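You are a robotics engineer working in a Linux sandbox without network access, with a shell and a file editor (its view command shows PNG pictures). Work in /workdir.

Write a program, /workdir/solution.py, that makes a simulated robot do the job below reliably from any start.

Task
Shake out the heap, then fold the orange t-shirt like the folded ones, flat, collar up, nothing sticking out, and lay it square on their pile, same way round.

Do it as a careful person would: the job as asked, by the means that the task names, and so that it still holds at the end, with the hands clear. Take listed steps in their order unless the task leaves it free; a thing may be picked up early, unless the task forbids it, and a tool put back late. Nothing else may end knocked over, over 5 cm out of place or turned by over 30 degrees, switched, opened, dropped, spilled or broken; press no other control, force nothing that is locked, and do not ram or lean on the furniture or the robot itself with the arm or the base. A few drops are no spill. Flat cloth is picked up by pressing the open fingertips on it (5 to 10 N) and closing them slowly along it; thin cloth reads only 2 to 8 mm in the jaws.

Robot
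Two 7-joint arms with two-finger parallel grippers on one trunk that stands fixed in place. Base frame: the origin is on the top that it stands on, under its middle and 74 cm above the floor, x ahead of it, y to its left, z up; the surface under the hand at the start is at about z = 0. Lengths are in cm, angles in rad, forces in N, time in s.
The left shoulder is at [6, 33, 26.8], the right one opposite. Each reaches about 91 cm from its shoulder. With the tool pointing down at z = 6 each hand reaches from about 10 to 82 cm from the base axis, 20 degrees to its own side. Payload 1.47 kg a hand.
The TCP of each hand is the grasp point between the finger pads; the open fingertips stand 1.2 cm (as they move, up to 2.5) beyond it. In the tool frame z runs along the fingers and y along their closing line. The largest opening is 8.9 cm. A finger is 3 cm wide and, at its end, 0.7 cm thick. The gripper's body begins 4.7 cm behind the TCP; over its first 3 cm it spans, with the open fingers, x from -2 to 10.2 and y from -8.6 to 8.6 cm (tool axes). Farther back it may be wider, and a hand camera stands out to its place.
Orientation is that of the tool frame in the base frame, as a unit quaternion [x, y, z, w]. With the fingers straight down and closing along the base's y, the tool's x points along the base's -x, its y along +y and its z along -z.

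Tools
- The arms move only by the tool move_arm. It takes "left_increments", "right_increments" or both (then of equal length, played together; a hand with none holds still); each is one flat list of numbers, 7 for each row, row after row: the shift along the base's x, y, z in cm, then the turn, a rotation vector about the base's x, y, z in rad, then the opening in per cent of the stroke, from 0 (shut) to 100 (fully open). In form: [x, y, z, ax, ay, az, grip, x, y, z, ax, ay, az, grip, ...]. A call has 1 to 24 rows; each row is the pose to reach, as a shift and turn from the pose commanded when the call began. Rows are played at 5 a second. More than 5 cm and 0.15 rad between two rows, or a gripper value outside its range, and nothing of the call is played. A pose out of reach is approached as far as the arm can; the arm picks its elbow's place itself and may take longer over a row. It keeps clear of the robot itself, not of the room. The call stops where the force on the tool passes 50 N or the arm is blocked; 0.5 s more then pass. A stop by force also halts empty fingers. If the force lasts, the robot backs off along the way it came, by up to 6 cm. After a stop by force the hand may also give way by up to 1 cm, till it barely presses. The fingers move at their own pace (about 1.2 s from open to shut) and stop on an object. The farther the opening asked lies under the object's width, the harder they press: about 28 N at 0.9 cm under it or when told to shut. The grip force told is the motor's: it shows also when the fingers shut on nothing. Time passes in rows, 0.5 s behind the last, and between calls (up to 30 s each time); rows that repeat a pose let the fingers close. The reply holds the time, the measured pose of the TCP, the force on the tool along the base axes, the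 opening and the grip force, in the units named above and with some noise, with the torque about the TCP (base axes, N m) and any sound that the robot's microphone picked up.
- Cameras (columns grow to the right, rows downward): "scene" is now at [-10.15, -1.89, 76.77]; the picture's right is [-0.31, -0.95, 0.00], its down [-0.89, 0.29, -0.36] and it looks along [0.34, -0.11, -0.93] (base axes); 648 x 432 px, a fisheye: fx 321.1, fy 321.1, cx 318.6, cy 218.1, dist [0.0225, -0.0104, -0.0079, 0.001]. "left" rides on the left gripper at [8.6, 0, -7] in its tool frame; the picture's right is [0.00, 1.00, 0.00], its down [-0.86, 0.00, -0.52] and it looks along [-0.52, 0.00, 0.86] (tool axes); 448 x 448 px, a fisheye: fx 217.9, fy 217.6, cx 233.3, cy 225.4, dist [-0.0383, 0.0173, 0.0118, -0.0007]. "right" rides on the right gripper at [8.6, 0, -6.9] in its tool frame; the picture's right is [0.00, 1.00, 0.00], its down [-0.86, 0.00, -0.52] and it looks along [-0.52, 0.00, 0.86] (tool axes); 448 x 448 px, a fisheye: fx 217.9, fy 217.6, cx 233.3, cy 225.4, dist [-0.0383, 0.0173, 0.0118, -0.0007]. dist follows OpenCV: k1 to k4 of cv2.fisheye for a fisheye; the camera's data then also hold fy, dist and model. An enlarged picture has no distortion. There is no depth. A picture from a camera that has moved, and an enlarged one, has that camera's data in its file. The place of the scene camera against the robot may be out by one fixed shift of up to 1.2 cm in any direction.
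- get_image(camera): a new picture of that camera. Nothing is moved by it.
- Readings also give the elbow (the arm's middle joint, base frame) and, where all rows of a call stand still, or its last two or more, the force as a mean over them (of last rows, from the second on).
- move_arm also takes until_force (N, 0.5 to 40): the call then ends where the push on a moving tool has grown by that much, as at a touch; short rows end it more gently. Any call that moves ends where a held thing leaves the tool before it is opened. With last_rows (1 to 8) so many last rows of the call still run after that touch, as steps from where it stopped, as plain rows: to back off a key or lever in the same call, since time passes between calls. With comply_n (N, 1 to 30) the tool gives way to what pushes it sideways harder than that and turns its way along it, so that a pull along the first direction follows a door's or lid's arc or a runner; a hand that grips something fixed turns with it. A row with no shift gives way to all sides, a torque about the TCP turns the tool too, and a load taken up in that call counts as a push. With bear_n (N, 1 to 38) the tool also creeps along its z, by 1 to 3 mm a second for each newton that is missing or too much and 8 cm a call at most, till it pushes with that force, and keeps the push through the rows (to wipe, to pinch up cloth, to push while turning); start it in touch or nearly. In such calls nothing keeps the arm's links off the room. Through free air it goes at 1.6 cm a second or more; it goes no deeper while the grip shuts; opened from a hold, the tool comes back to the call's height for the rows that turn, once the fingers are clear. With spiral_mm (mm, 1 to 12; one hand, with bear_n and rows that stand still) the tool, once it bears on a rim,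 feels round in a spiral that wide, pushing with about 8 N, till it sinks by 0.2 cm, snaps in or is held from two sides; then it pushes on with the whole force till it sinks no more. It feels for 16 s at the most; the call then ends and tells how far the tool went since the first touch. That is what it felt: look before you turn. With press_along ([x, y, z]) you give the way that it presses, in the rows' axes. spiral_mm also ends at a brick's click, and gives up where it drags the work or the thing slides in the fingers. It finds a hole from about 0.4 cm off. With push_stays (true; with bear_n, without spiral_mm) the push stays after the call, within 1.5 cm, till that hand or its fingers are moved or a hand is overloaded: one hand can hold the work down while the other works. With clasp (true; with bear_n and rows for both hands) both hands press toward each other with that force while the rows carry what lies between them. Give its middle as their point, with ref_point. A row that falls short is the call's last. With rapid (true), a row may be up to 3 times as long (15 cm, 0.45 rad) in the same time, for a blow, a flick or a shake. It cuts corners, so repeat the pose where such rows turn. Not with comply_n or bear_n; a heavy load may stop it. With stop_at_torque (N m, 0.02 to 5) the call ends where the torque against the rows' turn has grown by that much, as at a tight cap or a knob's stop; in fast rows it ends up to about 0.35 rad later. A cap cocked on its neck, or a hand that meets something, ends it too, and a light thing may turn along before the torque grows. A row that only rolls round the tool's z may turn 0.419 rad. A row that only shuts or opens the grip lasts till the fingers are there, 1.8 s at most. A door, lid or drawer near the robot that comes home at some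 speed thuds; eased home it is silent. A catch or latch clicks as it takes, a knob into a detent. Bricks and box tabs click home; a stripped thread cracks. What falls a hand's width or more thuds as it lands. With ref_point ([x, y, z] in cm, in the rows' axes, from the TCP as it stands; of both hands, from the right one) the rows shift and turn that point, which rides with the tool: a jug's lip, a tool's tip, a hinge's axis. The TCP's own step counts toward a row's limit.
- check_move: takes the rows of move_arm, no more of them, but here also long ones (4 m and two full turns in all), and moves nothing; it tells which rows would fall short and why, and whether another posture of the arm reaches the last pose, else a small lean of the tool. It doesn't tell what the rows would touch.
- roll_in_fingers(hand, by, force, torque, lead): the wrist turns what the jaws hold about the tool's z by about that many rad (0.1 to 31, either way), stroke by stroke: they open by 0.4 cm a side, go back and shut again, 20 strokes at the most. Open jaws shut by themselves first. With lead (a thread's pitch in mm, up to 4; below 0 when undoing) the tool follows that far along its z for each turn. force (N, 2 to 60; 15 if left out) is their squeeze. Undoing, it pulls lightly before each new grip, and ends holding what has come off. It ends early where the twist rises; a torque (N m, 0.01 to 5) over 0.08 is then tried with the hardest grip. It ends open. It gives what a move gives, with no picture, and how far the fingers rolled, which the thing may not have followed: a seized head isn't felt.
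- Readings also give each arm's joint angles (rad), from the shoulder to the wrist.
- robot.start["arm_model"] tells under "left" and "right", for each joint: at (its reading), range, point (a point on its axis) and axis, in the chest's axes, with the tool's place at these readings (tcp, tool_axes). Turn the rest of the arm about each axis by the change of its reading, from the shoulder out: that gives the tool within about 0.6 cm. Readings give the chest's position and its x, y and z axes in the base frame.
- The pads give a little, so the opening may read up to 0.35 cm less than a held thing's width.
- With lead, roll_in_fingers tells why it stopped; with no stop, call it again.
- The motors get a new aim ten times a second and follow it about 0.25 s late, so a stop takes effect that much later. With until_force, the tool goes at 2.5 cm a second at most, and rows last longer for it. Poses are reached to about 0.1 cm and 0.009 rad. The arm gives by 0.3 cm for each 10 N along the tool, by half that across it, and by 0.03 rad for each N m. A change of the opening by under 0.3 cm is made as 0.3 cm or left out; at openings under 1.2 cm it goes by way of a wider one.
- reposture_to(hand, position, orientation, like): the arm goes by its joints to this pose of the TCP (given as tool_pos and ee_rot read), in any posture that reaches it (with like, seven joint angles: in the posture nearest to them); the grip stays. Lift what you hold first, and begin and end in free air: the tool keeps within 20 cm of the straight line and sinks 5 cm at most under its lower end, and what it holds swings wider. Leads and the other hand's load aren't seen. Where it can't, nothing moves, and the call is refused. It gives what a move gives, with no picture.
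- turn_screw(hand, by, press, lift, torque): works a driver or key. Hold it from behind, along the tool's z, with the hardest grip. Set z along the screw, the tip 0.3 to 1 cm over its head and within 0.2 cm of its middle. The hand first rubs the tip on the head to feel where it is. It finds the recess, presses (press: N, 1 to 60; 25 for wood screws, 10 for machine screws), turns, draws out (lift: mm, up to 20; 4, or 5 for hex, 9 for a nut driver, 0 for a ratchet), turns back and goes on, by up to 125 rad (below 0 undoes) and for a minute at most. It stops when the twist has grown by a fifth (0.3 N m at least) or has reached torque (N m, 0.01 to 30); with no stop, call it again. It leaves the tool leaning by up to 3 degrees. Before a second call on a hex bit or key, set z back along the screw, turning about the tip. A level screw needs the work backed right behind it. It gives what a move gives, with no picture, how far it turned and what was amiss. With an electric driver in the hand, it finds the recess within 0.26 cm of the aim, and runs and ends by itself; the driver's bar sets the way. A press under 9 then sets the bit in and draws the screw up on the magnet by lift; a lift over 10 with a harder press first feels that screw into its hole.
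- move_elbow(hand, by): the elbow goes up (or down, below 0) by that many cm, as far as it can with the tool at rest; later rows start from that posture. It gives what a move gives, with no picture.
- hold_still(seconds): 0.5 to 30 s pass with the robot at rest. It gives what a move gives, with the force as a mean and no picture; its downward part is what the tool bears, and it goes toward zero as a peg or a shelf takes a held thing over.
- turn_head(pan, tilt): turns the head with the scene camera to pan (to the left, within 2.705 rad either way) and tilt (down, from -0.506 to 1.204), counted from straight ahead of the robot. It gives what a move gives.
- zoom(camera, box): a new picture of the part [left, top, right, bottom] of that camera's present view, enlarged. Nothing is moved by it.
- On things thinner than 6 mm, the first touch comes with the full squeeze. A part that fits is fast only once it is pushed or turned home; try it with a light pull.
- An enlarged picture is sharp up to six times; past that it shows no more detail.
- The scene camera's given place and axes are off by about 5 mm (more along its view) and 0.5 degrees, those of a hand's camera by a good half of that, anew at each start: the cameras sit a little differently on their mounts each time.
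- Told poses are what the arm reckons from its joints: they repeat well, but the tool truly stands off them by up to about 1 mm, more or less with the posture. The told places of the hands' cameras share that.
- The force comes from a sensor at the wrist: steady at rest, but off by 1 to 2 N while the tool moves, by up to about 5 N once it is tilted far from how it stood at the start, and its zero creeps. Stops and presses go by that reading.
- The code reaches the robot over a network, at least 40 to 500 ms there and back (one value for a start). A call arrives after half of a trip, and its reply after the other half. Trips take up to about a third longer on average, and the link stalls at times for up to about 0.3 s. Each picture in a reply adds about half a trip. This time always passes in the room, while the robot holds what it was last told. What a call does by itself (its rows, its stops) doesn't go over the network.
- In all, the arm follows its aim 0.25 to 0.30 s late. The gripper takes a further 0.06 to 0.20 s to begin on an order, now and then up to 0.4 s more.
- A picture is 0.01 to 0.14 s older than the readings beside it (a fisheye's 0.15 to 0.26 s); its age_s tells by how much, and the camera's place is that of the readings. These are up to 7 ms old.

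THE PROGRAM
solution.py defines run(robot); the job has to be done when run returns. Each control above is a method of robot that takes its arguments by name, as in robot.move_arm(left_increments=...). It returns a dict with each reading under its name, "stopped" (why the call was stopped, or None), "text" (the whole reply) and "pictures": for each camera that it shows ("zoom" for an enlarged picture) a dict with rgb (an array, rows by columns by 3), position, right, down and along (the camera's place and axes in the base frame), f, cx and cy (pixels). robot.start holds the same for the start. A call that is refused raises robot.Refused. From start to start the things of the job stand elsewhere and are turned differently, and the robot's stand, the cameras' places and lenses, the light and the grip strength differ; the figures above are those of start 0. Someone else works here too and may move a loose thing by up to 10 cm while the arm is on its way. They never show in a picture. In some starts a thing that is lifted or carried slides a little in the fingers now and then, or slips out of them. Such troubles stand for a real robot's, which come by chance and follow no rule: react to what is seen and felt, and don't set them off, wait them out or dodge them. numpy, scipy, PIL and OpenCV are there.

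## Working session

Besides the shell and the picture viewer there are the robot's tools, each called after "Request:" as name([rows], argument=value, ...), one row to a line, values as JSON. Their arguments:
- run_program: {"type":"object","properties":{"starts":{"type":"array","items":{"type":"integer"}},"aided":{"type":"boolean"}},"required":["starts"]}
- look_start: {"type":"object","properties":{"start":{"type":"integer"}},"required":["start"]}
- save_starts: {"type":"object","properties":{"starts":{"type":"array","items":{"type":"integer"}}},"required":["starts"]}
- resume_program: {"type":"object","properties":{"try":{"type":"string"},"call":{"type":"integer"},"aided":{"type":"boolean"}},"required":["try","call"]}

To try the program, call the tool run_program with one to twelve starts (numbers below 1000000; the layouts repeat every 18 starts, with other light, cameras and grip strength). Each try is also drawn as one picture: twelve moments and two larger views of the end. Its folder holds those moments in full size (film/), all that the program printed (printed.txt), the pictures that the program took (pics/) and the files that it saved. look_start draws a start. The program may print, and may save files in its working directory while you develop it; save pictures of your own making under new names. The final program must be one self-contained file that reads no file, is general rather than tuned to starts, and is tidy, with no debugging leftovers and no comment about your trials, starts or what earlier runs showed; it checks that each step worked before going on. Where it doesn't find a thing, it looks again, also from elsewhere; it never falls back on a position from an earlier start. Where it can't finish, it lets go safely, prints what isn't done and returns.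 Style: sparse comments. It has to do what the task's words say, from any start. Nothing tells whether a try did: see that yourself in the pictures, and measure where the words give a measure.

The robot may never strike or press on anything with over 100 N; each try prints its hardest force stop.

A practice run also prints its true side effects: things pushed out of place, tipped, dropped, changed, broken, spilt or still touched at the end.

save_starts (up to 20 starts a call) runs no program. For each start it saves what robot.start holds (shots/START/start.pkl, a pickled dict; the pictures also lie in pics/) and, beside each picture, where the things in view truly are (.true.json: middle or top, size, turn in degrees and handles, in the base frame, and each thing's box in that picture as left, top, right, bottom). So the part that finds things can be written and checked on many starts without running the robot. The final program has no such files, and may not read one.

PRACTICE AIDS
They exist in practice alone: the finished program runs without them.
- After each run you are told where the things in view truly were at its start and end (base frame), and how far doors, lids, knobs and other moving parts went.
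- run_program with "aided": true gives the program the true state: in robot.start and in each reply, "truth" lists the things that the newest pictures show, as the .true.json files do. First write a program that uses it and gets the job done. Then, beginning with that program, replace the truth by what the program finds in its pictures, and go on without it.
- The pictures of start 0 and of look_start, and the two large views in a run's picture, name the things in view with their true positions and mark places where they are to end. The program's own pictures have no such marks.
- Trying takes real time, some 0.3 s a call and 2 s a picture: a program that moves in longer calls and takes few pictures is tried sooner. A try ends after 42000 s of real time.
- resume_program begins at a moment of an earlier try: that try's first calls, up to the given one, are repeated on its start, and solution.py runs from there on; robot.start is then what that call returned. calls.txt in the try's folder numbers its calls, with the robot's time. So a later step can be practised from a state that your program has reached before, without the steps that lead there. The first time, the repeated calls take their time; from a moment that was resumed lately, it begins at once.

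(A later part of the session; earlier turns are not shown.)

```bash
cd /workdir; sed -n 250,470p dev/work.py; cat dev/exp3.py dev/log.py
```

```text
        like = {"left": 1.6 * PI, "right": 0.7 * PI}
        grasps = {h: (p, A.yaw_for(h, p, k.v, like[h]), vec(k.v * 0.3 * (h == "right"), 0)) for h, p in points.items()}
        at = self.pinch(grasps, grip, z0)
        across = np.linalg.norm((at["left"] - at["right"])[:2]) / 2

        def pose(h, f, b, z, tilt):
            _, yaw, lean = grasps[h]
            turn, tilt = wrap(f.turn - k.turn), tilt * (1 if f.o[1] > 15 else 0.6)
            yaw, lean = split(Rot.from_rotvec(vec(f.u * tilt, 0)) * Rot.from_rotvec(UP * turn) * down(yaw, lean), yaw + turn)
            p = vec(f.at(-SIDE[h] * across, b), z + 0.45 * (h == "right"))
            return p, yaw, None, A.lean_for(h, [p, p - vec(4 * f.v, 0)], f.u, lean)

        b0, high = k.of((at["left"] + at["right"])[:2] / 2)[1], self.height + drop + 4
        steps = [(b0 + 3, z0 + 8, 0), (b0 + 14, z0 + drop, 0.7), (b0 + 17, high + 1, 1.0)]
        self.move({h: [pose(h, k, *step) for step in steps] for h in HANDS}, step=4.2)
        end = depth - LENGTH / 4 + P.get("end", -0.5)
        start = end + drop + P.get("over", 1.5)
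        self.move({h: [pose(h, goal, start, high - 1, 1.0)] for h in HANDS}, step=3.5, hold=2)
        steps = [(start - 4, z1 + drop - 2, 0.9), (end + 6, z1 + 7, 0.45), (end + 2, z1 + 3, 0.3), (end, z1 + 1.8, 0.25)]
        self.move({h: [pose(h, goal, *step) for step in steps] for h in HANDS}, step=3, hold=1)
        self.let_go({h: -goal.v * (depth + 0.5) for h in HANDS})

    # Shaking out

    def hanging(self, x, top):
        """How far the cloth hangs down in the plane at x, and whether its print faces the robot."""
        y = np.mean([self.arms.pos(h)[1] for h in HANDS if self.arms.holds(h)])
        pic = self.zoom(np.array([(x - 5, y + 25), (x - 5, y - 25), (x + 45, y)]))
        found = blobs(View(pic, 0, self.inset).cloth & ~morph(self.pile_mask, cv2.MORPH_DILATE, 2), 8)
        cx, _, cz = pic["position"]
        nearest = GRID[found[0]][:, 0].min() if found else self.far
        drop = top - cz * (1 - (x - cx) / (nearest - cx))
        ys, zs = np.meshgrid(np.arange(-9, 9, 0.2) + y, top - np.arange(22, 40, 0.2))
        uv = project(pic, np.dstack([np.full_like(ys, x), ys, zs])).astype(np.float32)
        red = chroma(cv2.remap(pic["rgb"], uv[..., 0], uv[..., 1], cv2.INTER_LINEAR))[0]
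        pale = (red < np.median(red) - 0.3).mean()
        log("hanging", round(drop, 1), "pale", round(pale, 3))  #dev
        return float(np.clip(drop, 18, top - 3)), pale > 0.025

    def shake_one(self, p, out, z=0.0):
        """Hangs the shirt from one hand, shakes it and draws it out along the table."""
        A = self.arms
        h = "right" if 18 < np.linalg.norm(p - A.chain["right"].point[0, :2]) < 68 else "left"
        at = self.pinch({h: self.grasp(h, p, out)}, 60, z)[h]
        x, y, top = min(38, self.far - 20), min(self.pile.o[1] - 26, 10), 62
        az = A.azimuth(h, (x, y))
        lean = vec(-perp(heading(az)) * 0.9, 0)
        self.move({h: [(at + UP * (14 + 3 * z),), ((x, y, top), az + SIDE[h] * PI, None, lean)]}, step=9, turn=0.3, rapid=True)
        self.move({h: [((x, y, top + dz),) for dz in SHAKE]}, step=13, rapid=True, hold=1)
        drop, _ = self.hanging(x, top)
        run = min(drop + 8, 52 if h == "right" else y + 20)
        steps = [(0, drop + 2, 0.7), (8, drop - 3, 0.6), (run, 2, 0)]
        self.move({h: [((x, y - s, z), None, None, lean * k) for s, z, k in steps]}, step=7, turn=0.3, rapid=True)
        self.held = [A.pos(h)[:2]]
        self.let_go({h: np.array([0, -3])})

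    def landing(self, toward, end):
        """Where the hands end when they lay the shirt out; b points from them along the cloth."""
        edge = self.pile.at(-self.pile.size[0] / 2 * np.sign(self.pile.u[1]), np.array([-0.5, 0.5]) * self.pile.size[1])
        if toward:
            room = edge[:, 1].max() - 2
            return Frame((end, -2), next((t for t in np.arange(0, -0.4, -0.02) if Frame((end, -2), t).at(-28, 38)[1] < room), -0.4))
        return Frame((end, min(-3, edge[:, 1].min() - (24 if edge[:, 0].min() > 34 else 30))), PI)

    def shake_two(self, ends, hem):
        """Stretches the shirt between two of its corners, shakes it and lays it out; by the hem, face down."""
        A, x, top = self.arms, 34, 55
        points, _ = self.share(*(p for p, _ in ends))
        out = {h: next(o for q, o in ends if q is p) for h, p in points.items()}
        turn = wrap(PI / 2 - angle(points["left"] - points["right"]))
        grasps = {h: self.grasp(h, p, out[h], PI - (0.9 + SIDE[h] * (A.azimuth(h, p) + turn)) / 2) for h, p in points.items()}
        at = self.pinch(grasps, 55)
        span = np.linalg.norm(at["left"] - at["right"]) / 2 - 1
        f = self.landing(False, x)

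        def pose(h, f, b, z, tilt):
            away = 1 if f.v[0] < 0 else -1
            p = vec(f.at(away * SIDE[h] * span, b), z)
            lean = A.lean_for(h, [p, p + vec(-3 * f.v, 2)], f.u if z > 10 else f.v, vec(f.u * tilt, 0))
            return p, grasps[h][1] + turn + angle(-away * f.v), None, lean

        self.move({h: [(at[h] + UP * 10,), pose(h, f, 0, top, -0.4)] for h in HANDS}, step=9, turn=0.3, rapid=True)
        self.move({h: [(A.pos(h) + [0, SIDE[h] * (31 - span), 0],)] for h in HANDS}, step=1.3, until_force=2.5)
        span = (A.pos("left") - A.pos("right"))[1] / 2 - 0.3
        self.move({h: [(pose(h, f, 0, top, -0.4)[0] + UP * dz,) for dz in SHAKE] for h in HANDS}, step=13, turn=0.3, rapid=True, hold=2)
        drop, faces = self.hanging(x, top)
        log("span", round(2 * span, 1), "hem", hem)  #dev
        if hem and drop > LENGTH - 7 and span > 14.5:
            toward, drop = P.get("toward", faces), LENGTH - 2.8
            f = self.landing(toward, max(self.far - 50, 11) if toward else np.clip(self.far - 4, 56.5, 60))
            start, tilt = drop + 1, 0.2 * (not toward)
            # Trailing the shoulders the other way first makes the sleeves curl upward, not under.
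            steps = [(start - 26, drop + 3, 0), (start - 4, drop - 21, 0), (start, drop + 4, 0.4)] * P.get("dip", 1)
        else:
            f = self.landing(False, min(self.far - 8, 22 + drop))
            start, tilt, steps = f.o[0] - 11, 0.2, []
        steps += [(start, drop + 4, 0.4), (start - 5, drop - 2.5, 0.4), (4, 4.5, tilt), (0, P.get("lay_z", 1.2), tilt)]
        self.move({h: [pose(h, f, *step) for step in steps] for h in HANDS}, step=5.5, turn=0.3, rapid=True, hold=1)
        self.held = [A.pos(h)[:2] for h in HANDS]
        jaws = {h: heading(A.yaw[h] + PI / 2) for h in HANDS}
        self.let_go({h: P.get("lay_sweep", 3.5) * d * np.sign(d @ ((0, 0.7 * SIDE[h]) - f.v)) for h, d in jaws.items()})

    def shake_out(self):
        """Takes the shirt by its hem if that shows, else by the corners that promise to open it most."""
        edge = outline(self.mask)
        rim = Rim(self.mask, self.zoom(np.array([edge.min(0) - 2, edge.max(0) + 2, edge[edge[:, 0].argmin()]])))
        at, mid = rim.edge, centre(self.mask)
        off_pile = ~sample(morph(self.pile_mask, cv2.MORPH_DILATE, 3), at)
        free = off_pile & (at[:, 0] + 1.3 * np.maximum(np.abs(at[:, 1]) - 3, 0) > 10) & (at[:, 0] > 5)
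        corners = [i for i in rim.corners if free[i]] or list(rim.corners)
        fresh = lambda i: all(np.linalg.norm(at[i] - q) > 12 for q in self.held)
        inside = lambda p, out, depth: (self.on_table(p - unit(out) * depth, -unit(out)), unit(out))
        pairs = []
        for i, j in combinations(corners, 2):
            d, along = np.linalg.norm(at[i] - at[j]), unit(at[j] - at[i])
            if d < 24 or self.share(at[i], at[j])[1] < 15:
                continue
            hem = max(rim.hem(i, j), 0.8 * (self.hem_holds > 0 and 31 < d < 39.5 and not fresh(i) and not fresh(j)))
            hem *= self.hem_holds < (2 if hem > 0.7 else 1)
            score = min(d, 45) + sum(24 * fresh(c) + 10 * rim.sharp[c] + 12 * rim.on_hem(c) for c in (i, j)) + 200 * hem
            side = perp(along) * np.sign(perp(along) @ (at[i] - mid))
            ends = [inside(at[c] + along * 2 * s, side, 0.4) if hem else inside(at[c], rim.out[c], 1.2) for c, s in ((i, 1), (j, -1))]
            pairs.append((score, hem > 0, ends))
        dev_pairs(self, rim, corners, pairs)  #dev
        self.frame, self.folded = None, ()
        if pairs and area(self.mask) > (450 if self.held else 700):
            _, hem, ends = max(pairs, key=lambda pair: pair[0])
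            self.held, self.hem_holds = [p for p, _ in ends], (self.hem_holds + 1) * hem
            self.shake_two(ends, hem)
        else:
            i = max(corners, key=lambda c: np.linalg.norm(at[c] - mid) + 3 * rim.sharp[c] + 10 * fresh(c) + 0.3 * max(rim.run(c, 60), rim.run(c, -60)) - 0.3 * at[c, 0])
            self.held, self.hem_holds = [at[i]], 0
            self.shake_one(*inside(at[i], rim.out[i], 1.6))
        self.shakes += 1

    # What to do next

    def match(self, folded):
        """The shirt's frame if it lies flat and face down with these sides folded in."""
        edge, fits = outline(self.mask), []
        for hem in (0, 1.5, 3):
            model = np.c_[np.clip(SHIRT[:, 0], -self.half if -1 in folded else -99, self.half if 1 in folded else 99), np.maximum(SHIRT[:, 1], hem)]
            mid = Frame((10, 0), 0).of(centre(paint(Frame((10, 0), 0).at(*model.T))))
            turns = [self.frame.turn] if folded else np.arange(8) * PI / 4
            for start in [Frame(centre(self.mask) - Frame((0, 0), t).at(*mid), t) for t in turns] + [self.frame] * bool(folded):
                f, miss = start.fit(model, edge, self.blind)
                f.hem = hem
                fits.append((np.minimum(miss, 3).mean() + 0.04 * hem, f, miss, model))
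        _, f, miss, model = min(fits, key=lambda fit: fit[0])
        shape = paint(f.at(*model.T))
        off = (miss[(np.abs(model[:, 0]) < SIDE_SEAM - 3) | (model[:, 1] < 25)] > 1.5).mean()
        over = area(self.mask & ~morph(shape, cv2.MORPH_DILATE, 1.5))
        sleeve = min([self.cuff(f, s) for s in (-1, 1) if s not in folded], default=CUFF[0])
        ease = 1 if folded else np.clip((self.shakes - 3) / 5, 0, 1)
        log("match", folded, f.o.round(1), round(f.turn, 2), "hem", f.hem, "off", round(off, 2), "over", over, "sleeve", round(sleeve, 1), "ease", ease)  #dev
        handy = abs(f.v[1]) < 0.55 and sample(self.inset, f.at(0, np.array([6.5, LENGTH - 6]))).min() > 0
        if handy and off < 0.12 + 0.1 * ease and over < 40 and sleeve > 20 - 4 * ease and self.view.daisy(self.mask) is None:
            return f

    def neat(self, k):
        log("packet", k.o.round(1), round(k.turn, 2), k.size.round(1), "bulge", round(k.bulge, 1), "dent", round(k.dent, 1), "spot", k.spot.round(1))  #dev
        return np.abs(k.size - (2 * self.half, LENGTH / 2 - 1)).max() < 3 and max(k.bulge, k.dent, abs(k.spot[0])) < 2.8

    def check_pile(self):
        """Whether the shirt lies square on the pile; takes it off again if not."""
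        k, self.laid = self.laid, None
        mask, spot = View(self.from_above([self.pile.o])[0], self.height + 2, self.inset).piece(self.pile.o)
        if spot is not None:
            top = Packet(mask, spot)
            log("on pile", self.pile.of(top.o).round(1), round(wrap(top.turn - self.pile.turn), 2))  #dev
            if self.neat(top) and np.abs(self.pile.of(top.o)).max() < 2.2 and abs(wrap(top.turn - self.pile.turn)) < 0.2 and not P.pop("undo", 0):
                return True
            if np.linalg.norm(self.pile.of(spot) - (0, DAISY)) < 5:
                k.lay(spot - self.pile.v * DAISY, self.pile.turn)
                self.carry(k, self.height + 1.5, Frame((42, -5), self.pile.turn), 0)
        return False

    def step(self):
        """Does the next step for the shirt as it lies now. Tells whether the job is done."""
        if self.laid:
            return self.check_pile()
        self.look()
        if self.mask is None:
            return self.search()
        spot = self.view.daisy(self.mask)
        if len(self.folded) == 2 and spot is not None and self.neat(k := Packet(self.mask, spot)):
            near = k.at(0, -k.size[1] / 2)
            if abs(wrap(self.pile.turn - k.turn)) > 0.45 or not (22 < near[0] < 46 and -16 < near[1] < 8):
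                return self.tow(k)
            self.carry(k, 0, self.pile, self.height)
            self.laid = k
            return False
        for folded in dict.fromkeys((self.folded, self.folded[:-1])):
            if not P.get("hang") and (f := self.match(folded)):
                self.frame, self.folded, self.held, self.hem_holds = f, folded, [], 0
                if len(folded) == 2:
                    return self.fold_half(f)
                return self.fold_side(f, -folded[0] if folded else 1 if f.u[1] * (f.at(0, 42)[1] - 0.5) < 0 else -1)
        self.shake_out()

    def search(self):
        """No shirt shows on the table: lifts it off the pile if it has dropped there, else looks from elsewhere."""
        mask, spot = View(self.from_above([self.pile.o])[0], self.height, self.inset).piece(self.pile.o)
        if mask is not None and (spot is None or area(mask) > 1.15 * self.pile.size.prod() or np.linalg.norm(self.pile.of(spot) - self.pile.spot) > 1.5):
            self.frame, self.folded = None, ()
            return self.shake_one(centre(mask) if spot is None else spot, self.pile.v, self.height + 1.5)
        if not self.survey():
            raise LookupError("the shirt is nowhere to be seen")

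    def recover(self):
        """Lays down on the table whatever the hands still hold, and clears the view."""
        A = self.arms
        high = [h for h in HANDS if A.holds(h) and A.pos(h)[2] > 4.5]
        if high:
            mid = np.mean([A.pos(h) for h in high], 0)
            over = np.array([np.clip(mid[0], 30, self.far - 18), np.clip(mid[1], -25, self.pile.o[1] - 38), max(mid[2], 28)]) - mid
            A.go({h: [(A.pos(h) + over * UP,), (A.pos(h) + over,)] for h in high})
            A.go({h: [(vec(A.pos(h) + [8, 0, 0], 4), None, None, PLUMB)] for h in high})
        A.go({h: [(None, None, 50)] for h in HANDS})
        self.park()


VARIANTS = {
    19: {}, 22: {}, 24: dict(two=0.01), 82: dict(two=0.1), 91: dict(dip=0),
    80: dict(hang=[True, False, False, True], limit=7500), 88: dict(hang=[False, True, True, False], dip=0, lay_z=0.7, lay_sweep=4.5, two=0.1, limit=7500),
    72: dict(undo=1, again=1), 89: dict(two=0.01, again=1), 86: dict(snap=1, again=1), 81: dict(two=0.1, again=1, radius=19), 87: dict(undo=1, two=0.1, depth=3, tow_depth=3),
}


def run(robot):
    P.update(VARIANTS.get(start_no(), {}))
    log("P", P)
    J = Job(Logged(robot))
    t0 = time.time()
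    try:
        for h in HANDS:
            J.arms.reposture(h, *J.park_pose(h))
        J.survey()
        for n in range(P.get("steps", 30)):
            if time.time() - t0 > P.get("limit", 8000):
                J.look()
                log("TIME")
                break
            if P.get("hang"):
                J.hem_holds = 0
                P["toward"] = P["hang"][n % len(P["hang"])]
            try:
                if J.step():
                    log("DONE", n, round(time.time() - t0))
                    dev_zoom(J, J.pile.o, 4)
                    log("end", J.robot.truth)
                    if not P.pop("again", 0):
                        return
                    J.frame, J.folded = None, ()
                    J.shake_one(J.pile.at(0, DAISY), J.pile.v, J.height + 1.5)
            except Retry as e:
                log("RETRY", e)
                J.recover()
        log("left", J.robot.truth)
    except Exception:
        import traceback
        log(traceback.format_exc())


import os, re, sys, pickle, json
LOG = open("log.txt", "w")


def log(*a):
    print(*a, file=LOG, flush=True)


def MODEL(robot):
    return robot.start.get("arm_model") or ARM_MODEL


class Logged:
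    def __init__(self, robot):
        self.robot, self.start, self.Refused = robot, robot.start, robot.Refused
        self.t0, self.n, self.clock, self.truth = time.time(), 0, robot.start["clock"], robot.start.get("truth")

    def __getattr__(self, name):
        def call(**kw):
            t = time.time()
            r = getattr(self.robot, name)(**kw)
            self.n += 1
            self.truth = r.get("truth", self.truth)
            extra = [l for l in r["text"].split("\n") if not re.match(r"(clock|left_|right_|chest|head pan|left joints|right joints|taken|[\d.]+ times)", l)]
            c = r.get("clock", self.clock)
            who = sys._getframe(1)
            while who.f_code.co_name in ("play", "go", "fast", "call", "<lambda>"):
                who = who.f_back
            s = f"#{self.n} {who.f_code.co_name}:{name} t={c:.1f} (+{c - self.clock:.1f}, real {time.time() - t:.0f}/{time.time() - self.t0:.0f})"
            if "left_tool_pos" in r:
                for h in HANDS:
                    s += f" | {h[0]} {np.round(r[h + '_tool_pos'], 1).tolist()} F{np.round(r[h + '_ft_force']).astype(int).tolist()} o{r[h + '_opening']} g{r[h + '_grasp_force']:.0f} j3={r[h + '_joint angles'][2]:.1f}"
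            log(s, " / ".join(extra)[:260])
            self.clock = c
            return r
        return call


def start_no():
    return int(re.search(r"start(\d+)", os.getcwd()).group(1))


ARM_MODEL = {'left': {'at': [0.67544, -0.32987, -0.27, 2.17154, -0.09041, 1.28997, -2.69933], 'range': [[-3.05433, 3.05433], [-2.02458, 2.05949], [-3.05433, 3.05433], [-0.05236, 3.15905], [-3.05433, 3.05433], [-1.65806, 3.10669], [-3.05433, 3.05433]], 'point': [[6.0, 33.0, 0.0], [6.0, 33.0, 0.0], [-1.41, 38.93, 27.72], [3.21, 37.03, 29.36], [35.15, 22.6, 27.28], [35.15, 22.6, 27.28], [42.01, 19.33, 17.58]], 'axis': [[0.0, 0.0, -1.0], [0.6252, 0.7804, 0.0], [0.2528, -0.2025, -0.9461], [0.4056, 0.91, -0.0864], [-0.8675, 0.413, 0.2772], [0.4299, 0.9029, 0.0003], [-0.0001, -0.0003, 1.0]], 'slides': [False, False, False, False, False, False, False], 'tcp': [42.01, 19.34, 2.6], 'tool_axes': [[-1.0, 0.0022, -0.0001], [0.0022, 1.0, 0.0003], [0.0001, 0.0003, -1.0]]}, 'right': {'at': [1.39173, -0.56235, -0.84544, 2.20313, -0.42185, 1.35438, -2.41623], 'range': [[-3.05433, 3.05433], [-2.02458, 2.05949], [-3.05433, 3.05433], [-0.05236, 3.15905], [-3.05433, 3.05433], [-1.65806, 3.10669], [-3.05433, 3.05433]], 'point': [[6.0, -33.0, 0.0], [6.0, -33.0, 0.0], [3.22, -48.37, 24.79], [7.61, -46.17, 26.65], [35.87, -25.34, 26.21], [35.87, -25.34, 26.21], [41.56, -20.3, 16.51]], 'axis': [[0.0, 0.0, 1.0], [-0.984, 0.1781, 0.0], [-0.095, -0.5247, 0.846], [-0.5401, 0.741, 0.399], [0.7307, 0.6481, -0.2146], [-0.6638, 0.748, -0.001], [0.0008, -0.0006, -1.0]], 'slides': [False, False, False, False, False, False, False], 'tcp': [41.57, -20.31, 1.53], 'tool_axes': [[-1.0, -0.0005, -0.0008], [-0.0005, 1.0, -0.0006], [0.0008, -0.0006, -1.0]]}}


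P = {}
COUNT = [0]


def dev_look(J, pic):
    COUNT[0] += 1
    cv2.imwrite(f"look{COUNT[0]:02d}.png", top_view(pic, 0.4)[20:400, 60:680, ::-1])
    log("look", COUNT[0], J.mask is not None and round(area(J.mask)), J.robot.truth and {k: v for k, v in J.robot.truth[0].items() if k in ("own_corners", "neck", "lies_open", "top_z")})


def dev_snap(J, hands):
    for h in hands:
        J.robot.get_image(camera=h)


def dev_zoom(J, p, z):
    u, v = project(J.scene, vec(p, z)).astype(int)
    J.robot.zoom(camera="scene", box=[max(int(u) - 90, 0), max(int(v) - 90, 0), int(u) + 90, int(v) + 90])


def dev_pairs(J, rim, corners, pairs):
    im = cv2.imread(f"look{COUNT[0]:02d}.png")
    px = lambda p: (to_px(p) - [60, 20]).astype(int)
    for p in rim.edge[rim.stitched][::3]:
        cv2.circle(im, px(p), 1, (0, 255, 255), -1)
    for i in corners:
        cv2.line(im, px(rim.edge[i]), px(rim.edge[i] + unit(rim.out[i]) * 3), (255, 0, 0), 2)
    if pairs:
        best = max(pairs, key=lambda k: k[0])
        for p, _ in best[2]:
            cv2.circle(im, px(p), 6, (0, 255, 0) if best[1] else (255, 255, 255), 2)
    cv2.imwrite(f"look{COUNT[0]:02d}.png", im)
```

```bash
cd /workdir; for s in 80 88 72 89 86 81 87; do echo "=== $s"; grep -v '^#' runs/012_start$s/log.txt | cut -c1-220 | grep -v '^look' | head -70; done
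```

```text
=== 80
P {'hang': [True, False, False, True], 'limit': 7500}
pile [41.80888862 38.4643852 ] 87.15204120502432 [20.56126574 22.85083903] 3.3838890511563924 shift [-1.07445352 -1.83301362] table 61.1512431934884 65.98972805147197 -59.54858040623948
register [-0.6  1. ] 0.92 {'left': (array([-0.6,  1. ]), 0.96), 'right': (array([-0.6,  1.4]), 0.98)}
hanging 46.8 pale 0.0
span 33.3 hem True
register [0.4 1.2] 0.93 {'left': (array([0.4, 1.2]), 0.9), 'right': (array([0.4, 1.4]), 0.96)}
hanging 48.0 pale 0.0
span 31.2 hem True
register [-0.8  1.2] 0.93 {'left': (array([-0.6,  1. ]), 0.95), 'right': (array([-0.8,  1.4]), 0.98)}
hanging 48.3 pale 0.0
span 32.2 hem True
register [-0.6  1. ] 0.94 {'left': (array([-0.4,  1. ]), 0.97), 'right': (array([-0.8,  1.2]), 0.98)}
hanging 47.4 pale 0.0
span 32.5 hem True
register [0.4 1.4] 0.91 {'left': (array([0.4, 1.4]), 0.89), 'right': (array([0.4, 1.6]), 0.94)}
hanging 48.0 pale 0.0
span 31.1 hem True
register [0.2 0.4] 0.7 {'left': (array([0.4, 0.2]), 0.88), 'right': (array([0.2, 1.8]), 0.91)}
hanging 32.7 pale 0.426
span 41.0 hem False
register [0.2 1.2] 0.93 {'left': (array([0.2, 1. ]), 0.95), 'right': (array([0.2, 1.4]), 0.97)}
hanging 49.2 pale 0.0
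span 32.2 hem True
TIME
left [{'name': 'orange t-shirt', 'centre': [34.7, -3.0, 0.4], 'corners': [[23.7, -28.0, 2.2], [60.5, -19.8, 0.2], [60.2, 14.0, 0.2], [21.7, 22.9, 0.5]], 'top_z': 2.9, 'own_corners': [[59.8, 14.1, 1.1], [60.0, -19.6, 1.0]
=== 88
P {'hang': [False, True, True, False], 'dip': 0, 'lay_z': 0.7, 'lay_sweep': 4.5, 'two': 0.1, 'limit': 7500}
pile [43.45514861 41.75667473] 89.04677625822164 [20.31797093 22.75263835] 3.8903200751519584 shift [ 0.28070146 -1.07073793] table 62.03824924903167 71.24132719859352 -53.704971383683095
register [-1.   0.2] 0.88 {'left': (array([-1.,  0.]), 0.97), 'right': (array([-1. ,  0.8]), 0.96)}
hanging 48.1 pale 0.0
span 32.7 hem True
register [-0.8  0.2] 0.86 {'left': (array([-0.8,  0. ]), 0.95), 'right': (array([-1. ,  0.6]), 0.94)}
hanging 27.3 pale 0.0
span 41.2 hem False
register [-0.6  0.2] 0.9 {'left': (array([-0.6,  0. ]), 0.96), 'right': (array([-0.4,  0.8]), 0.95)}
hanging 48.4 pale 0.0
span 31.7 hem True
register [-0.4  0.2] 0.91 {'left': (array([-0.4,  0. ]), 0.97), 'right': (array([-0.4,  0.8]), 0.97)}
hanging 48.7 pale 0.0
span 30.9 hem True
register [0.  0.4] 0.93 {'left': (array([0. , 0.2]), 0.98), 'right': (array([-0.4,  0.6]), 0.98)}
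hanging 48.1 pale 0.0
span 32.1 hem True
register [-1.   0.2] 0.87 {'left': (array([-1.,  0.]), 0.95), 'right': (array([-1. ,  0.6]), 0.88)}
hanging 29.5 pale 0.0
span 45.7 hem False
register [-0.6  0.2] 0.9 {'left': (array([-0.6,  0. ]), 0.98), 'right': (array([-0.6,  0.8]), 0.95)}
hanging 45.2 pale 0.0
span 31.9 hem True
register [-1.   0.4] 0.84 {'left': (array([-0.8,  0. ]), 0.95), 'right': (array([-1.2,  0.8]), 0.88)}
hanging 42.8 pale 0.037
span 40.8 hem False
TIME
left [{'name': 'orange t-shirt', 'centre': [44.2, -6.8, 0.7], 'corners': [[54.7, -29.1, 0.8], [55.8, 18.5, 0.9], [18.9, 8.4, 0.2], [26.5, -25.3, 1.0]], 'top_z': 3.4, 'own_corners': [[18.9, 8.4, 0.2], [26.5, -24.9, 0.2], 
=== 72
P {'undo': 1, 'again': 1}
pile [45.68622313 37.71400478] 74.82484820799021 [20.43684793 22.68644453] 3.891393029616821 shift [-0.9908782  -1.33979755] table 67.43105542978884 66.39417199715707 -60.820626192346566
match () [58.2 -4.6] 3.15 hem 0 off 0.0 over 0.0 sleeve 25.2 ease 0.0
register [-0.6  0.8] 0.87 {'left': (array([0. , 0.6]), 0.96), 'right': (array([-1.2,  0.8]), 0.97)}
match (1,) [58.5  1.5] 3.17 hem 0 off 0.0 over 0.12 sleeve 24.8 ease 1
register [-1.2  1.4] 0.9 {'left': (array([-1.4,  1.2]), 0.95), 'right': (array([-0.6,  1.8]), 0.95)}
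RETRY the fingers missed the cloth
match (1,) [59.2  0.3] 3.18 hem 0 off 0.0 over 0.08 sleeve 23.7 ease 1
register [-1.4  1.6] 0.85 {'left': (array([-1.6,  1.6]), 0.92), 'right': (array([-0.6,  2. ]), 0.9)}
match (1, -1) [60.1 -0.6] 3.15 hem 0 off 0.0 over 0.2 sleeve 25.1 ease 1
register [0.8 1.2] 0.83 {'left': (array([0.6, 0.6]), 0.96), 'right': (array([0.6, 1.8]), 0.97)}
packet [48.4 -1.5] -3.11 [21.8 25.2] bulge 1.1 dent 0.6 spot [0.9 3.7]
register [0.  1.4] 0.91 {'right': (array([0. , 1.4]), 0.91)}
packet [45.6 -9.2] -0.32 [21.3 25.5] bulge 1.3 dent 0.8 spot [0.5 5.4]
register [-0.6  0.8] 0.9 {'left': (array([-0.6,  0.8]), 0.92), 'right': (array([-0.6,  1.2]), 0.9)}
on pile [0.5 0.3] -0.02
packet [45.8 37.2] -0.29 [21.3 23. ] bulge 1.2 dent 0.6 spot [0.8 3.7]
RETRY the fingers missed the cloth
hanging 32.5 pale 0.0
match () [ 73.9 -20.4] 2.61 hem 0 off 0.35 over 3.04 sleeve 15.0 ease 0.0
register [-0.8  0.8] 0.77 {'left': (array([-0.2,  0.8]), 0.86), 'right': (array([-1.4,  0.8]), 0.9)}
hanging 42.3 pale 0.019
span 34.6 hem False
match () [20.6 -5.2] -0.13 hem 0 off 0.0 over 0.0 sleeve 17.5 ease 0.0
register [0.2 1. ] 0.91 {'left': (array([0.2, 1. ]), 0.97), 'right': (array([0. , 1.4]), 0.97)}
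hanging 47.1 pale 0.0
span 32.4 hem True
TIME
left [{'name': 'orange t-shirt', 'centre': [37.9, -4.6, 0.4], 'corners': [[63.0, -22.1, 0.8], [63.9, 11.6, 0.9], [24.8, 19.4, 0.4], [22.2, -26.1, 0.9]], 'top_z': 2.8, 'own_corners': [[63.4, 11.7, 1.9], [62.5, -22.3, 1.8]
=== 89
P {'two': 0.01, 'again': 1}
pile [46.36210263 33.2235014 ] 90.27795418503804 [20.81784043 22.93428569] 3.907722904821589 shift [ 0.46597981 -0.84934807] table 67.26706443229293 61.61777578274044 -63.909093629596406
match () [64.8 -7.7] 3.2 hem 0 off 0.0 over 0.0 sleeve 25.2 ease 0.0
register [-0.4  0.2] 0.82 {'left': (array([-0.4,  0.2]), 0.97), 'right': (array([-1.4, -0.2]), 0.96)}
match (1,) [65.1 -1.8] 3.17 hem 0 off 0.16 over 0.0 sleeve 24.8 ease 1
register [-0.8  0.6] 0.95 {'left': (array([-1.2,  0.6]), 1.0), 'right': (array([-1. ,  0.4]), 0.98)}
RETRY the fingers missed the cloth
match (1,) [66.1 -1.5] 3.2 hem 0 off 0.0 over 0.0 sleeve 24.4 ease 1
register [-1.   0.6] 0.94 {'left': (array([-1. ,  0.6]), 1.0), 'right': (array([-1. ,  0.6]), 0.89)}
match (1, -1) [66.7 -1.9] 3.18 hem 0 off 0.0 over 0.0 sleeve 25.1 ease 1
register [-0.8  0.6] 0.95 {'left': (array([-0.6,  0.6]), 0.96), 'right': (array([-0.8,  0.8]), 0.96)}
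packet [51.2 -2.6] -3.09 [22.5 24. ] bulge 1.5 dent 0.4 spot [0.3 4.2]
register [-1.4  0.6] 0.73 {'right': (array([-1.4,  0.6]), 0.73)}
packet [43.  -5.3] -0.22 [22.  25.7] bulge 0.3 dent 0.4 spot [-0.2  7.1]
register [-0.4  0.4] 0.91 {'left': (array([-0.8,  0.6]), 0.94), 'right': (array([-0.4,  0. ]), 0.99)}
hanging 35.5 pale 0.0
match () [57.5 15.8] 4.44 hem 0 off 0.49 over 1.96 sleeve 15.0 ease 0.0
register [-1.2  0.2] 0.79 {'left': (array([-1.2,  0. ]), 0.87), 'right': (array([-1.2,  0.6]), 0.82)}
hanging 27.8 pale 0.0
span 48.2 hem False
pile [45.07741823 37.39392156] 98.05991025129897 [20.71364632 22.86989681] 4.1310099697680975 shift [ 0.60770347 -0.77041209] table 67.41381593831751 61.73358021920474 -63.86304567388625
match () [34.8 17.7] 5.35 hem 3 off 0.31 over 0.36 sleeve 25.2 ease 0.0
register [-1.2 -0.2] 0.82 {'left': (array([-2. , -0.6]), 0.96), 'right': (array([-0.8, -0.2]), 0.95)}
hanging 45.1 pale 0.084
span 31.7 hem True
TIME
left [{'name': 'orange t-shirt', 'centre': [39.6, -2.3, 0.4], 'corners': [[16.4, -19.0, 1.1], [55.4, -22.5, 1.5], [54.4, 18.6, 1.5], [15.0, 15.8, 0.2]], 'top_z': 2.3, 'own_corners': [[16.3, -18.5, 0.6], [14.9, 15.0, 0.6]
=== 86
P {'snap': 1, 'again': 1}
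pile [45.16070111 39.75123296] 73.45327170638456 [20.31041101 22.60756797] 3.859109196944947 shift [0.87768573 2.2571674 ] table 66.77686472582904 65.5347327699098 -58.87654210152245
match () [61.1 -1.7] 3.27 hem 0 off 0.0 over 0.0 sleeve 25.2 ease 0.0
register [-0.6 -0.2] 0.91 {'left': (array([-0.6, -0.2]), 0.96), 'right': (array([-0.6,  0.4]), 0.95)}
match (1,) [60.5  6.4] 3.28 hem 0 off 0.0 over 0.0 sleeve 25.2 ease 1
register [-1.   0.2] 0.91 {'left': (array([-0.8,  0. ]), 0.97), 'right': (array([-0.6,  0.6]), 0.97)}
match (1, -1) [61.8  7.5] 3.26 hem 1.5 off 0.0 over 0.0 sleeve 25.1 ease 1
register [-0.4  0. ] 0.94 {'left': (array([-0.6, -0.2]), 0.97), 'right': (array([-0.2,  0. ]), 0.95)}
packet [47.7  6.4] -2.99 [21.5 24. ] bulge 1.0 dent 0.7 spot [-0.6  3.6]
register [-0.4 -0.2] 0.93 {'right': (array([-0.4, -0.2]), 0.93)}
packet [ 44.9 -10.3] -0.29 [21.3 24.5] bulge 0.3 dent 0.4 spot [-0.8  6.2]
register [-0.8 -0.2] 0.92 {'left': (array([-0.6, -0.4]), 0.95), 'right': (array([-0.8,  0.2]), 0.97)}
on pile [-0.  -0.2] -0.04
packet [45.  39.8] -0.33 [21.7 23.1] bulge 0.9 dent 0.7 spot [-0.4  3.9]
DONE 5 5376
end [{'name': 'orange t-shirt', 'centre': [45.5, 39.6, 5.4], 'corners': [[52.4, 26.4, 6.1], [58.8, 45.6, 4.6], [37.3, 52.5, 6.5], [31.4, 33.1, 4.3]], 'top_z': 7.9, 'own_corners': [[33.9, 38.9, 5.2], [35.9, 46.3, 5.6], [4
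hanging 32.2 pale 0.0
match () [ 64.2 -35.2] 2.06 hem 0 off 0.48 over 0.0 sleeve 22.1 ease 0.0
register [-1.   0.2] 0.9 {'right': (array([-1. ,  0.2]), 0.9)}
hanging 56.1 pale 0.131
match () [54.  -3.6] 3.73 hem 0 off 0.63 over 0.0 sleeve 15.0 ease 0.0
register [-1.4  0.6] 0.83 {'left': (array([-1. ,  0.6]), 0.94), 'right': (array([-1.6,  0.8]), 0.87)}
hanging 44.0 pale 0.092
span 32.0 hem True
TIME
left [{'name': 'orange t-shirt', 'centre': [37.9, -1.9, 0.4], 'corners': [[51.3, -23.5, 1.5], [52.0, 23.4, 0.2], [14.4, 15.3, 0.5], [13.2, -17.6, 0.9]], 'top_z': 2.4, 'own_corners': [[13.4, -17.0, 0.1], [15.2, 14.9, 0.1]
=== 81
P {'two': 0.1, 'again': 1, 'radius': 19}
pile [46.09063001 38.57607864] 71.4706201947941 [20.55979563 22.56514476] 3.1479843986763645 shift [-0.83847864 -0.81874439] table 65.96985329579817 66.20865596827892 -59.50757916983595
match () [61.7 -7.3] 3.09 hem 0 off 0.0 over 0.0 sleeve 25.2 ease 0.0
register [0.4 0.8] 0.94 {'left': (array([0.4, 0.8]), 0.94), 'right': (array([0.4, 0.6]), 0.95)}
match (1,) [62.6 -4.2] 3.06 hem 0 off 0.17 over 0.0 sleeve 24.0 ease 1
register [0.2 1. ] 0.89 {'left': (array([0., 1.]), 0.96), 'right': (array([0.6, 1. ]), 0.94)}
RETRY the fingers missed the cloth
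match (1,) [62.9 -4.6] 3.05 hem 0 off 0.0 over 0.0 sleeve 24.8 ease 1
register [0.2 1.2] 0.88 {'left': (array([0. , 1.2]), 0.95), 'right': (array([0.8, 1.2]), 0.91)}
match (1, -1) [63.9 -4.4] 3.0 hem 0 off 0.0 over 0.0 sleeve 25.1 ease 1
register [1.  0.8] 0.93 {'left': (array([1. , 0.6]), 0.92), 'right': (array([0.8, 0.8]), 0.96)}
packet [52.  -3.4] 3.03 [22.6 24.3] bulge 0.5 dent 0.6 spot [0.8 3.9]
register [-0.2  1. ] 0.91 {'right': (array([-0.2,  1. ]), 0.91)}
packet [ 42.9 -11.4] -0.35 [21.8 25.3] bulge 0.6 dent 0.5 spot [0.  6.4]
register [0.8 0.6] 0.92 {'left': (array([0.8, 0.6]), 0.96), 'right': (array([1. , 1.4]), 0.95)}
on pile [1.  0.3] 0.04
packet [46.1 37.5] -0.28 [22.  22.5] bulge 0.7 dent 0.6 spot [0.2 4.4]
DONE 6 5078
end [{'name': 'orange t-shirt', 'centre': [46.6, 37.8, 5.3], 'corners': [[53.9, 24.5, 5.5], [59.6, 45.3, 6.8], [39.0, 52.0, 4.2], [31.8, 32.2, 5.2]], 'top_z': 7.8, 'own_corners': [[34.0, 37.2, 5.3], [36.8, 46.5, 5.3], [4
hanging 38.1 pale 0.0
match () [ 70.5 -30. ] 2.39 hem 0 off 0.41 over 3.72 sleeve 15.0 ease 0.0
register [0.8 1. ] 0.93 {'right': (array([0.8, 1.2]), 0.93)}
hanging 58.9 pale 0.083
match () [29.7  0.4] 4.61 hem 0 off 0.57 over 0.0 sleeve 16.6 ease 0.0
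register [0.2 1.6] 0.8 {'left': (array([0.2, 1. ]), 0.89), 'right': (array([0.2, 2.2]), 0.8)}
hanging 57.2 pale 0.0
span 20.4 hem True
TIME
left [{'name': 'orange t-shirt', 'centre': [40.3, -2.1, 0.8], 'corners': [[19.5, -15.0, 0.2], [57.3, -22.2, 1.9], [59.5, 10.0, 0.5], [12.6, 7.6, 1.0]], 'top_z': 3.8, 'own_corners': [[25.9, -20.9, 1.1], [12.7, 6.6, 0.4], 
=== 87
P {'undo': 1, 'two': 0.1, 'depth': 3, 'tow_depth': 3}
pile [46.69487217 37.84332912] 95.88503667393242 [20.63245978 22.70572168] 3.4557045876481753 shift [-0.65586823 -0.82395856] table 66.59639278557115 66.32591179441144 -58.638093405021564
match () [61.7 -2.6] 3.16 hem 0 off 0.0 over 0.0 sleeve 25.2 ease 0.0
register [0.  0.2] 0.96 {'left': (array([0.2, 0.2]), 0.97), 'right': (array([0. , 0.2]), 0.97)}
match (1,) [62.5 -0.7] 3.13 hem 0 off 0.1 over 0.0 sleeve 25.0 ease 1
register [-1.   0.2] 0.89 {'left': (array([-1. ,  0.2]), 0.97), 'right': (array([-0.4,  0.8]), 0.96)}
RETRY the fingers missed the cloth
match (1,) [63.3 -1.1] 3.14 hem 0 off 0.0 over 0.0 sleeve 24.8 ease 1
register [-1.   0.6] 0.88 {'left': (array([-1. ,  0.4]), 0.95), 'right': (array([-0.6,  0.8]), 0.91)}
match (1, -1) [64.4 -1.4] 3.09 hem 0 off 0.0 over 0.0 sleeve 25.1 ease 1
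register [0.2 0.4] 0.93 {'left': (array([0., 0.]), 0.96), 'right': (array([0.2, 0.6]), 0.97)}
packet [54.2 -0.2] 2.97 [22.7 23.1] bulge 1.6 dent 0.8 spot [0.9 3.2]
register [-0.4 -0.2] 0.77 {'right': (array([-0.4, -0.2]), 0.77)}
packet [43.9 -5.2] -0.21 [22.  25.4] bulge 0.8 dent 0.9 spot [-0.2  7.1]
register [-0.4 -0.2] 0.92 {'left': (array([-0.2, -0.2]), 0.97), 'right': (array([-0.6,  0. ]), 0.96)}
hanging 49.5 pale 0.122
match () [ 27.8 -12.1] 6.55 hem 1.5 off 0.48 over 0.0 sleeve 15.0 ease 0.0
register [-1.  0.] 0.82 {'left': (array([-0.8,  0. ]), 0.92), 'right': (array([-1.4,  0.6]), 0.78)}
hanging 32.9 pale 0.0
span 43.8 hem False
match () [53.1 24.2] 4.72 hem 3 off 0.42 over 6.92 sleeve 25.2 ease 0.0
register [0.  0.2] 0.87 {'left': (array([0.2, 0.2]), 0.97), 'right': (array([-0.4,  0.8]), 0.96)}
hanging 32.0 pale 0.0
span 56.3 hem False
match () [69.4 14.1] 3.87 hem 0 off 0.2 over 2.0 sleeve 18.3 ease 0.0
register [-0.4  0.2] 0.81 {'left': (array([-0.2,  0.2]), 0.95), 'right': (array([-1. ,  0.8]), 0.84)}
hanging 32.9 pale 0.405
span 50.5 hem False
TIME
left [{'name': 'orange t-shirt', 'centre': [45.1, -2.5, 0.6], 'corners': [[23.6, -18.5, 0.4], [55.2, -29.2, 1.4], [56.5, 23.2, 1.3], [23.0, 15.1, 1.4]], 'top_z': 2.5, 'own_corners': [[22.9, -17.7, 0.2], [23.9, 15.0, 0.8]
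```

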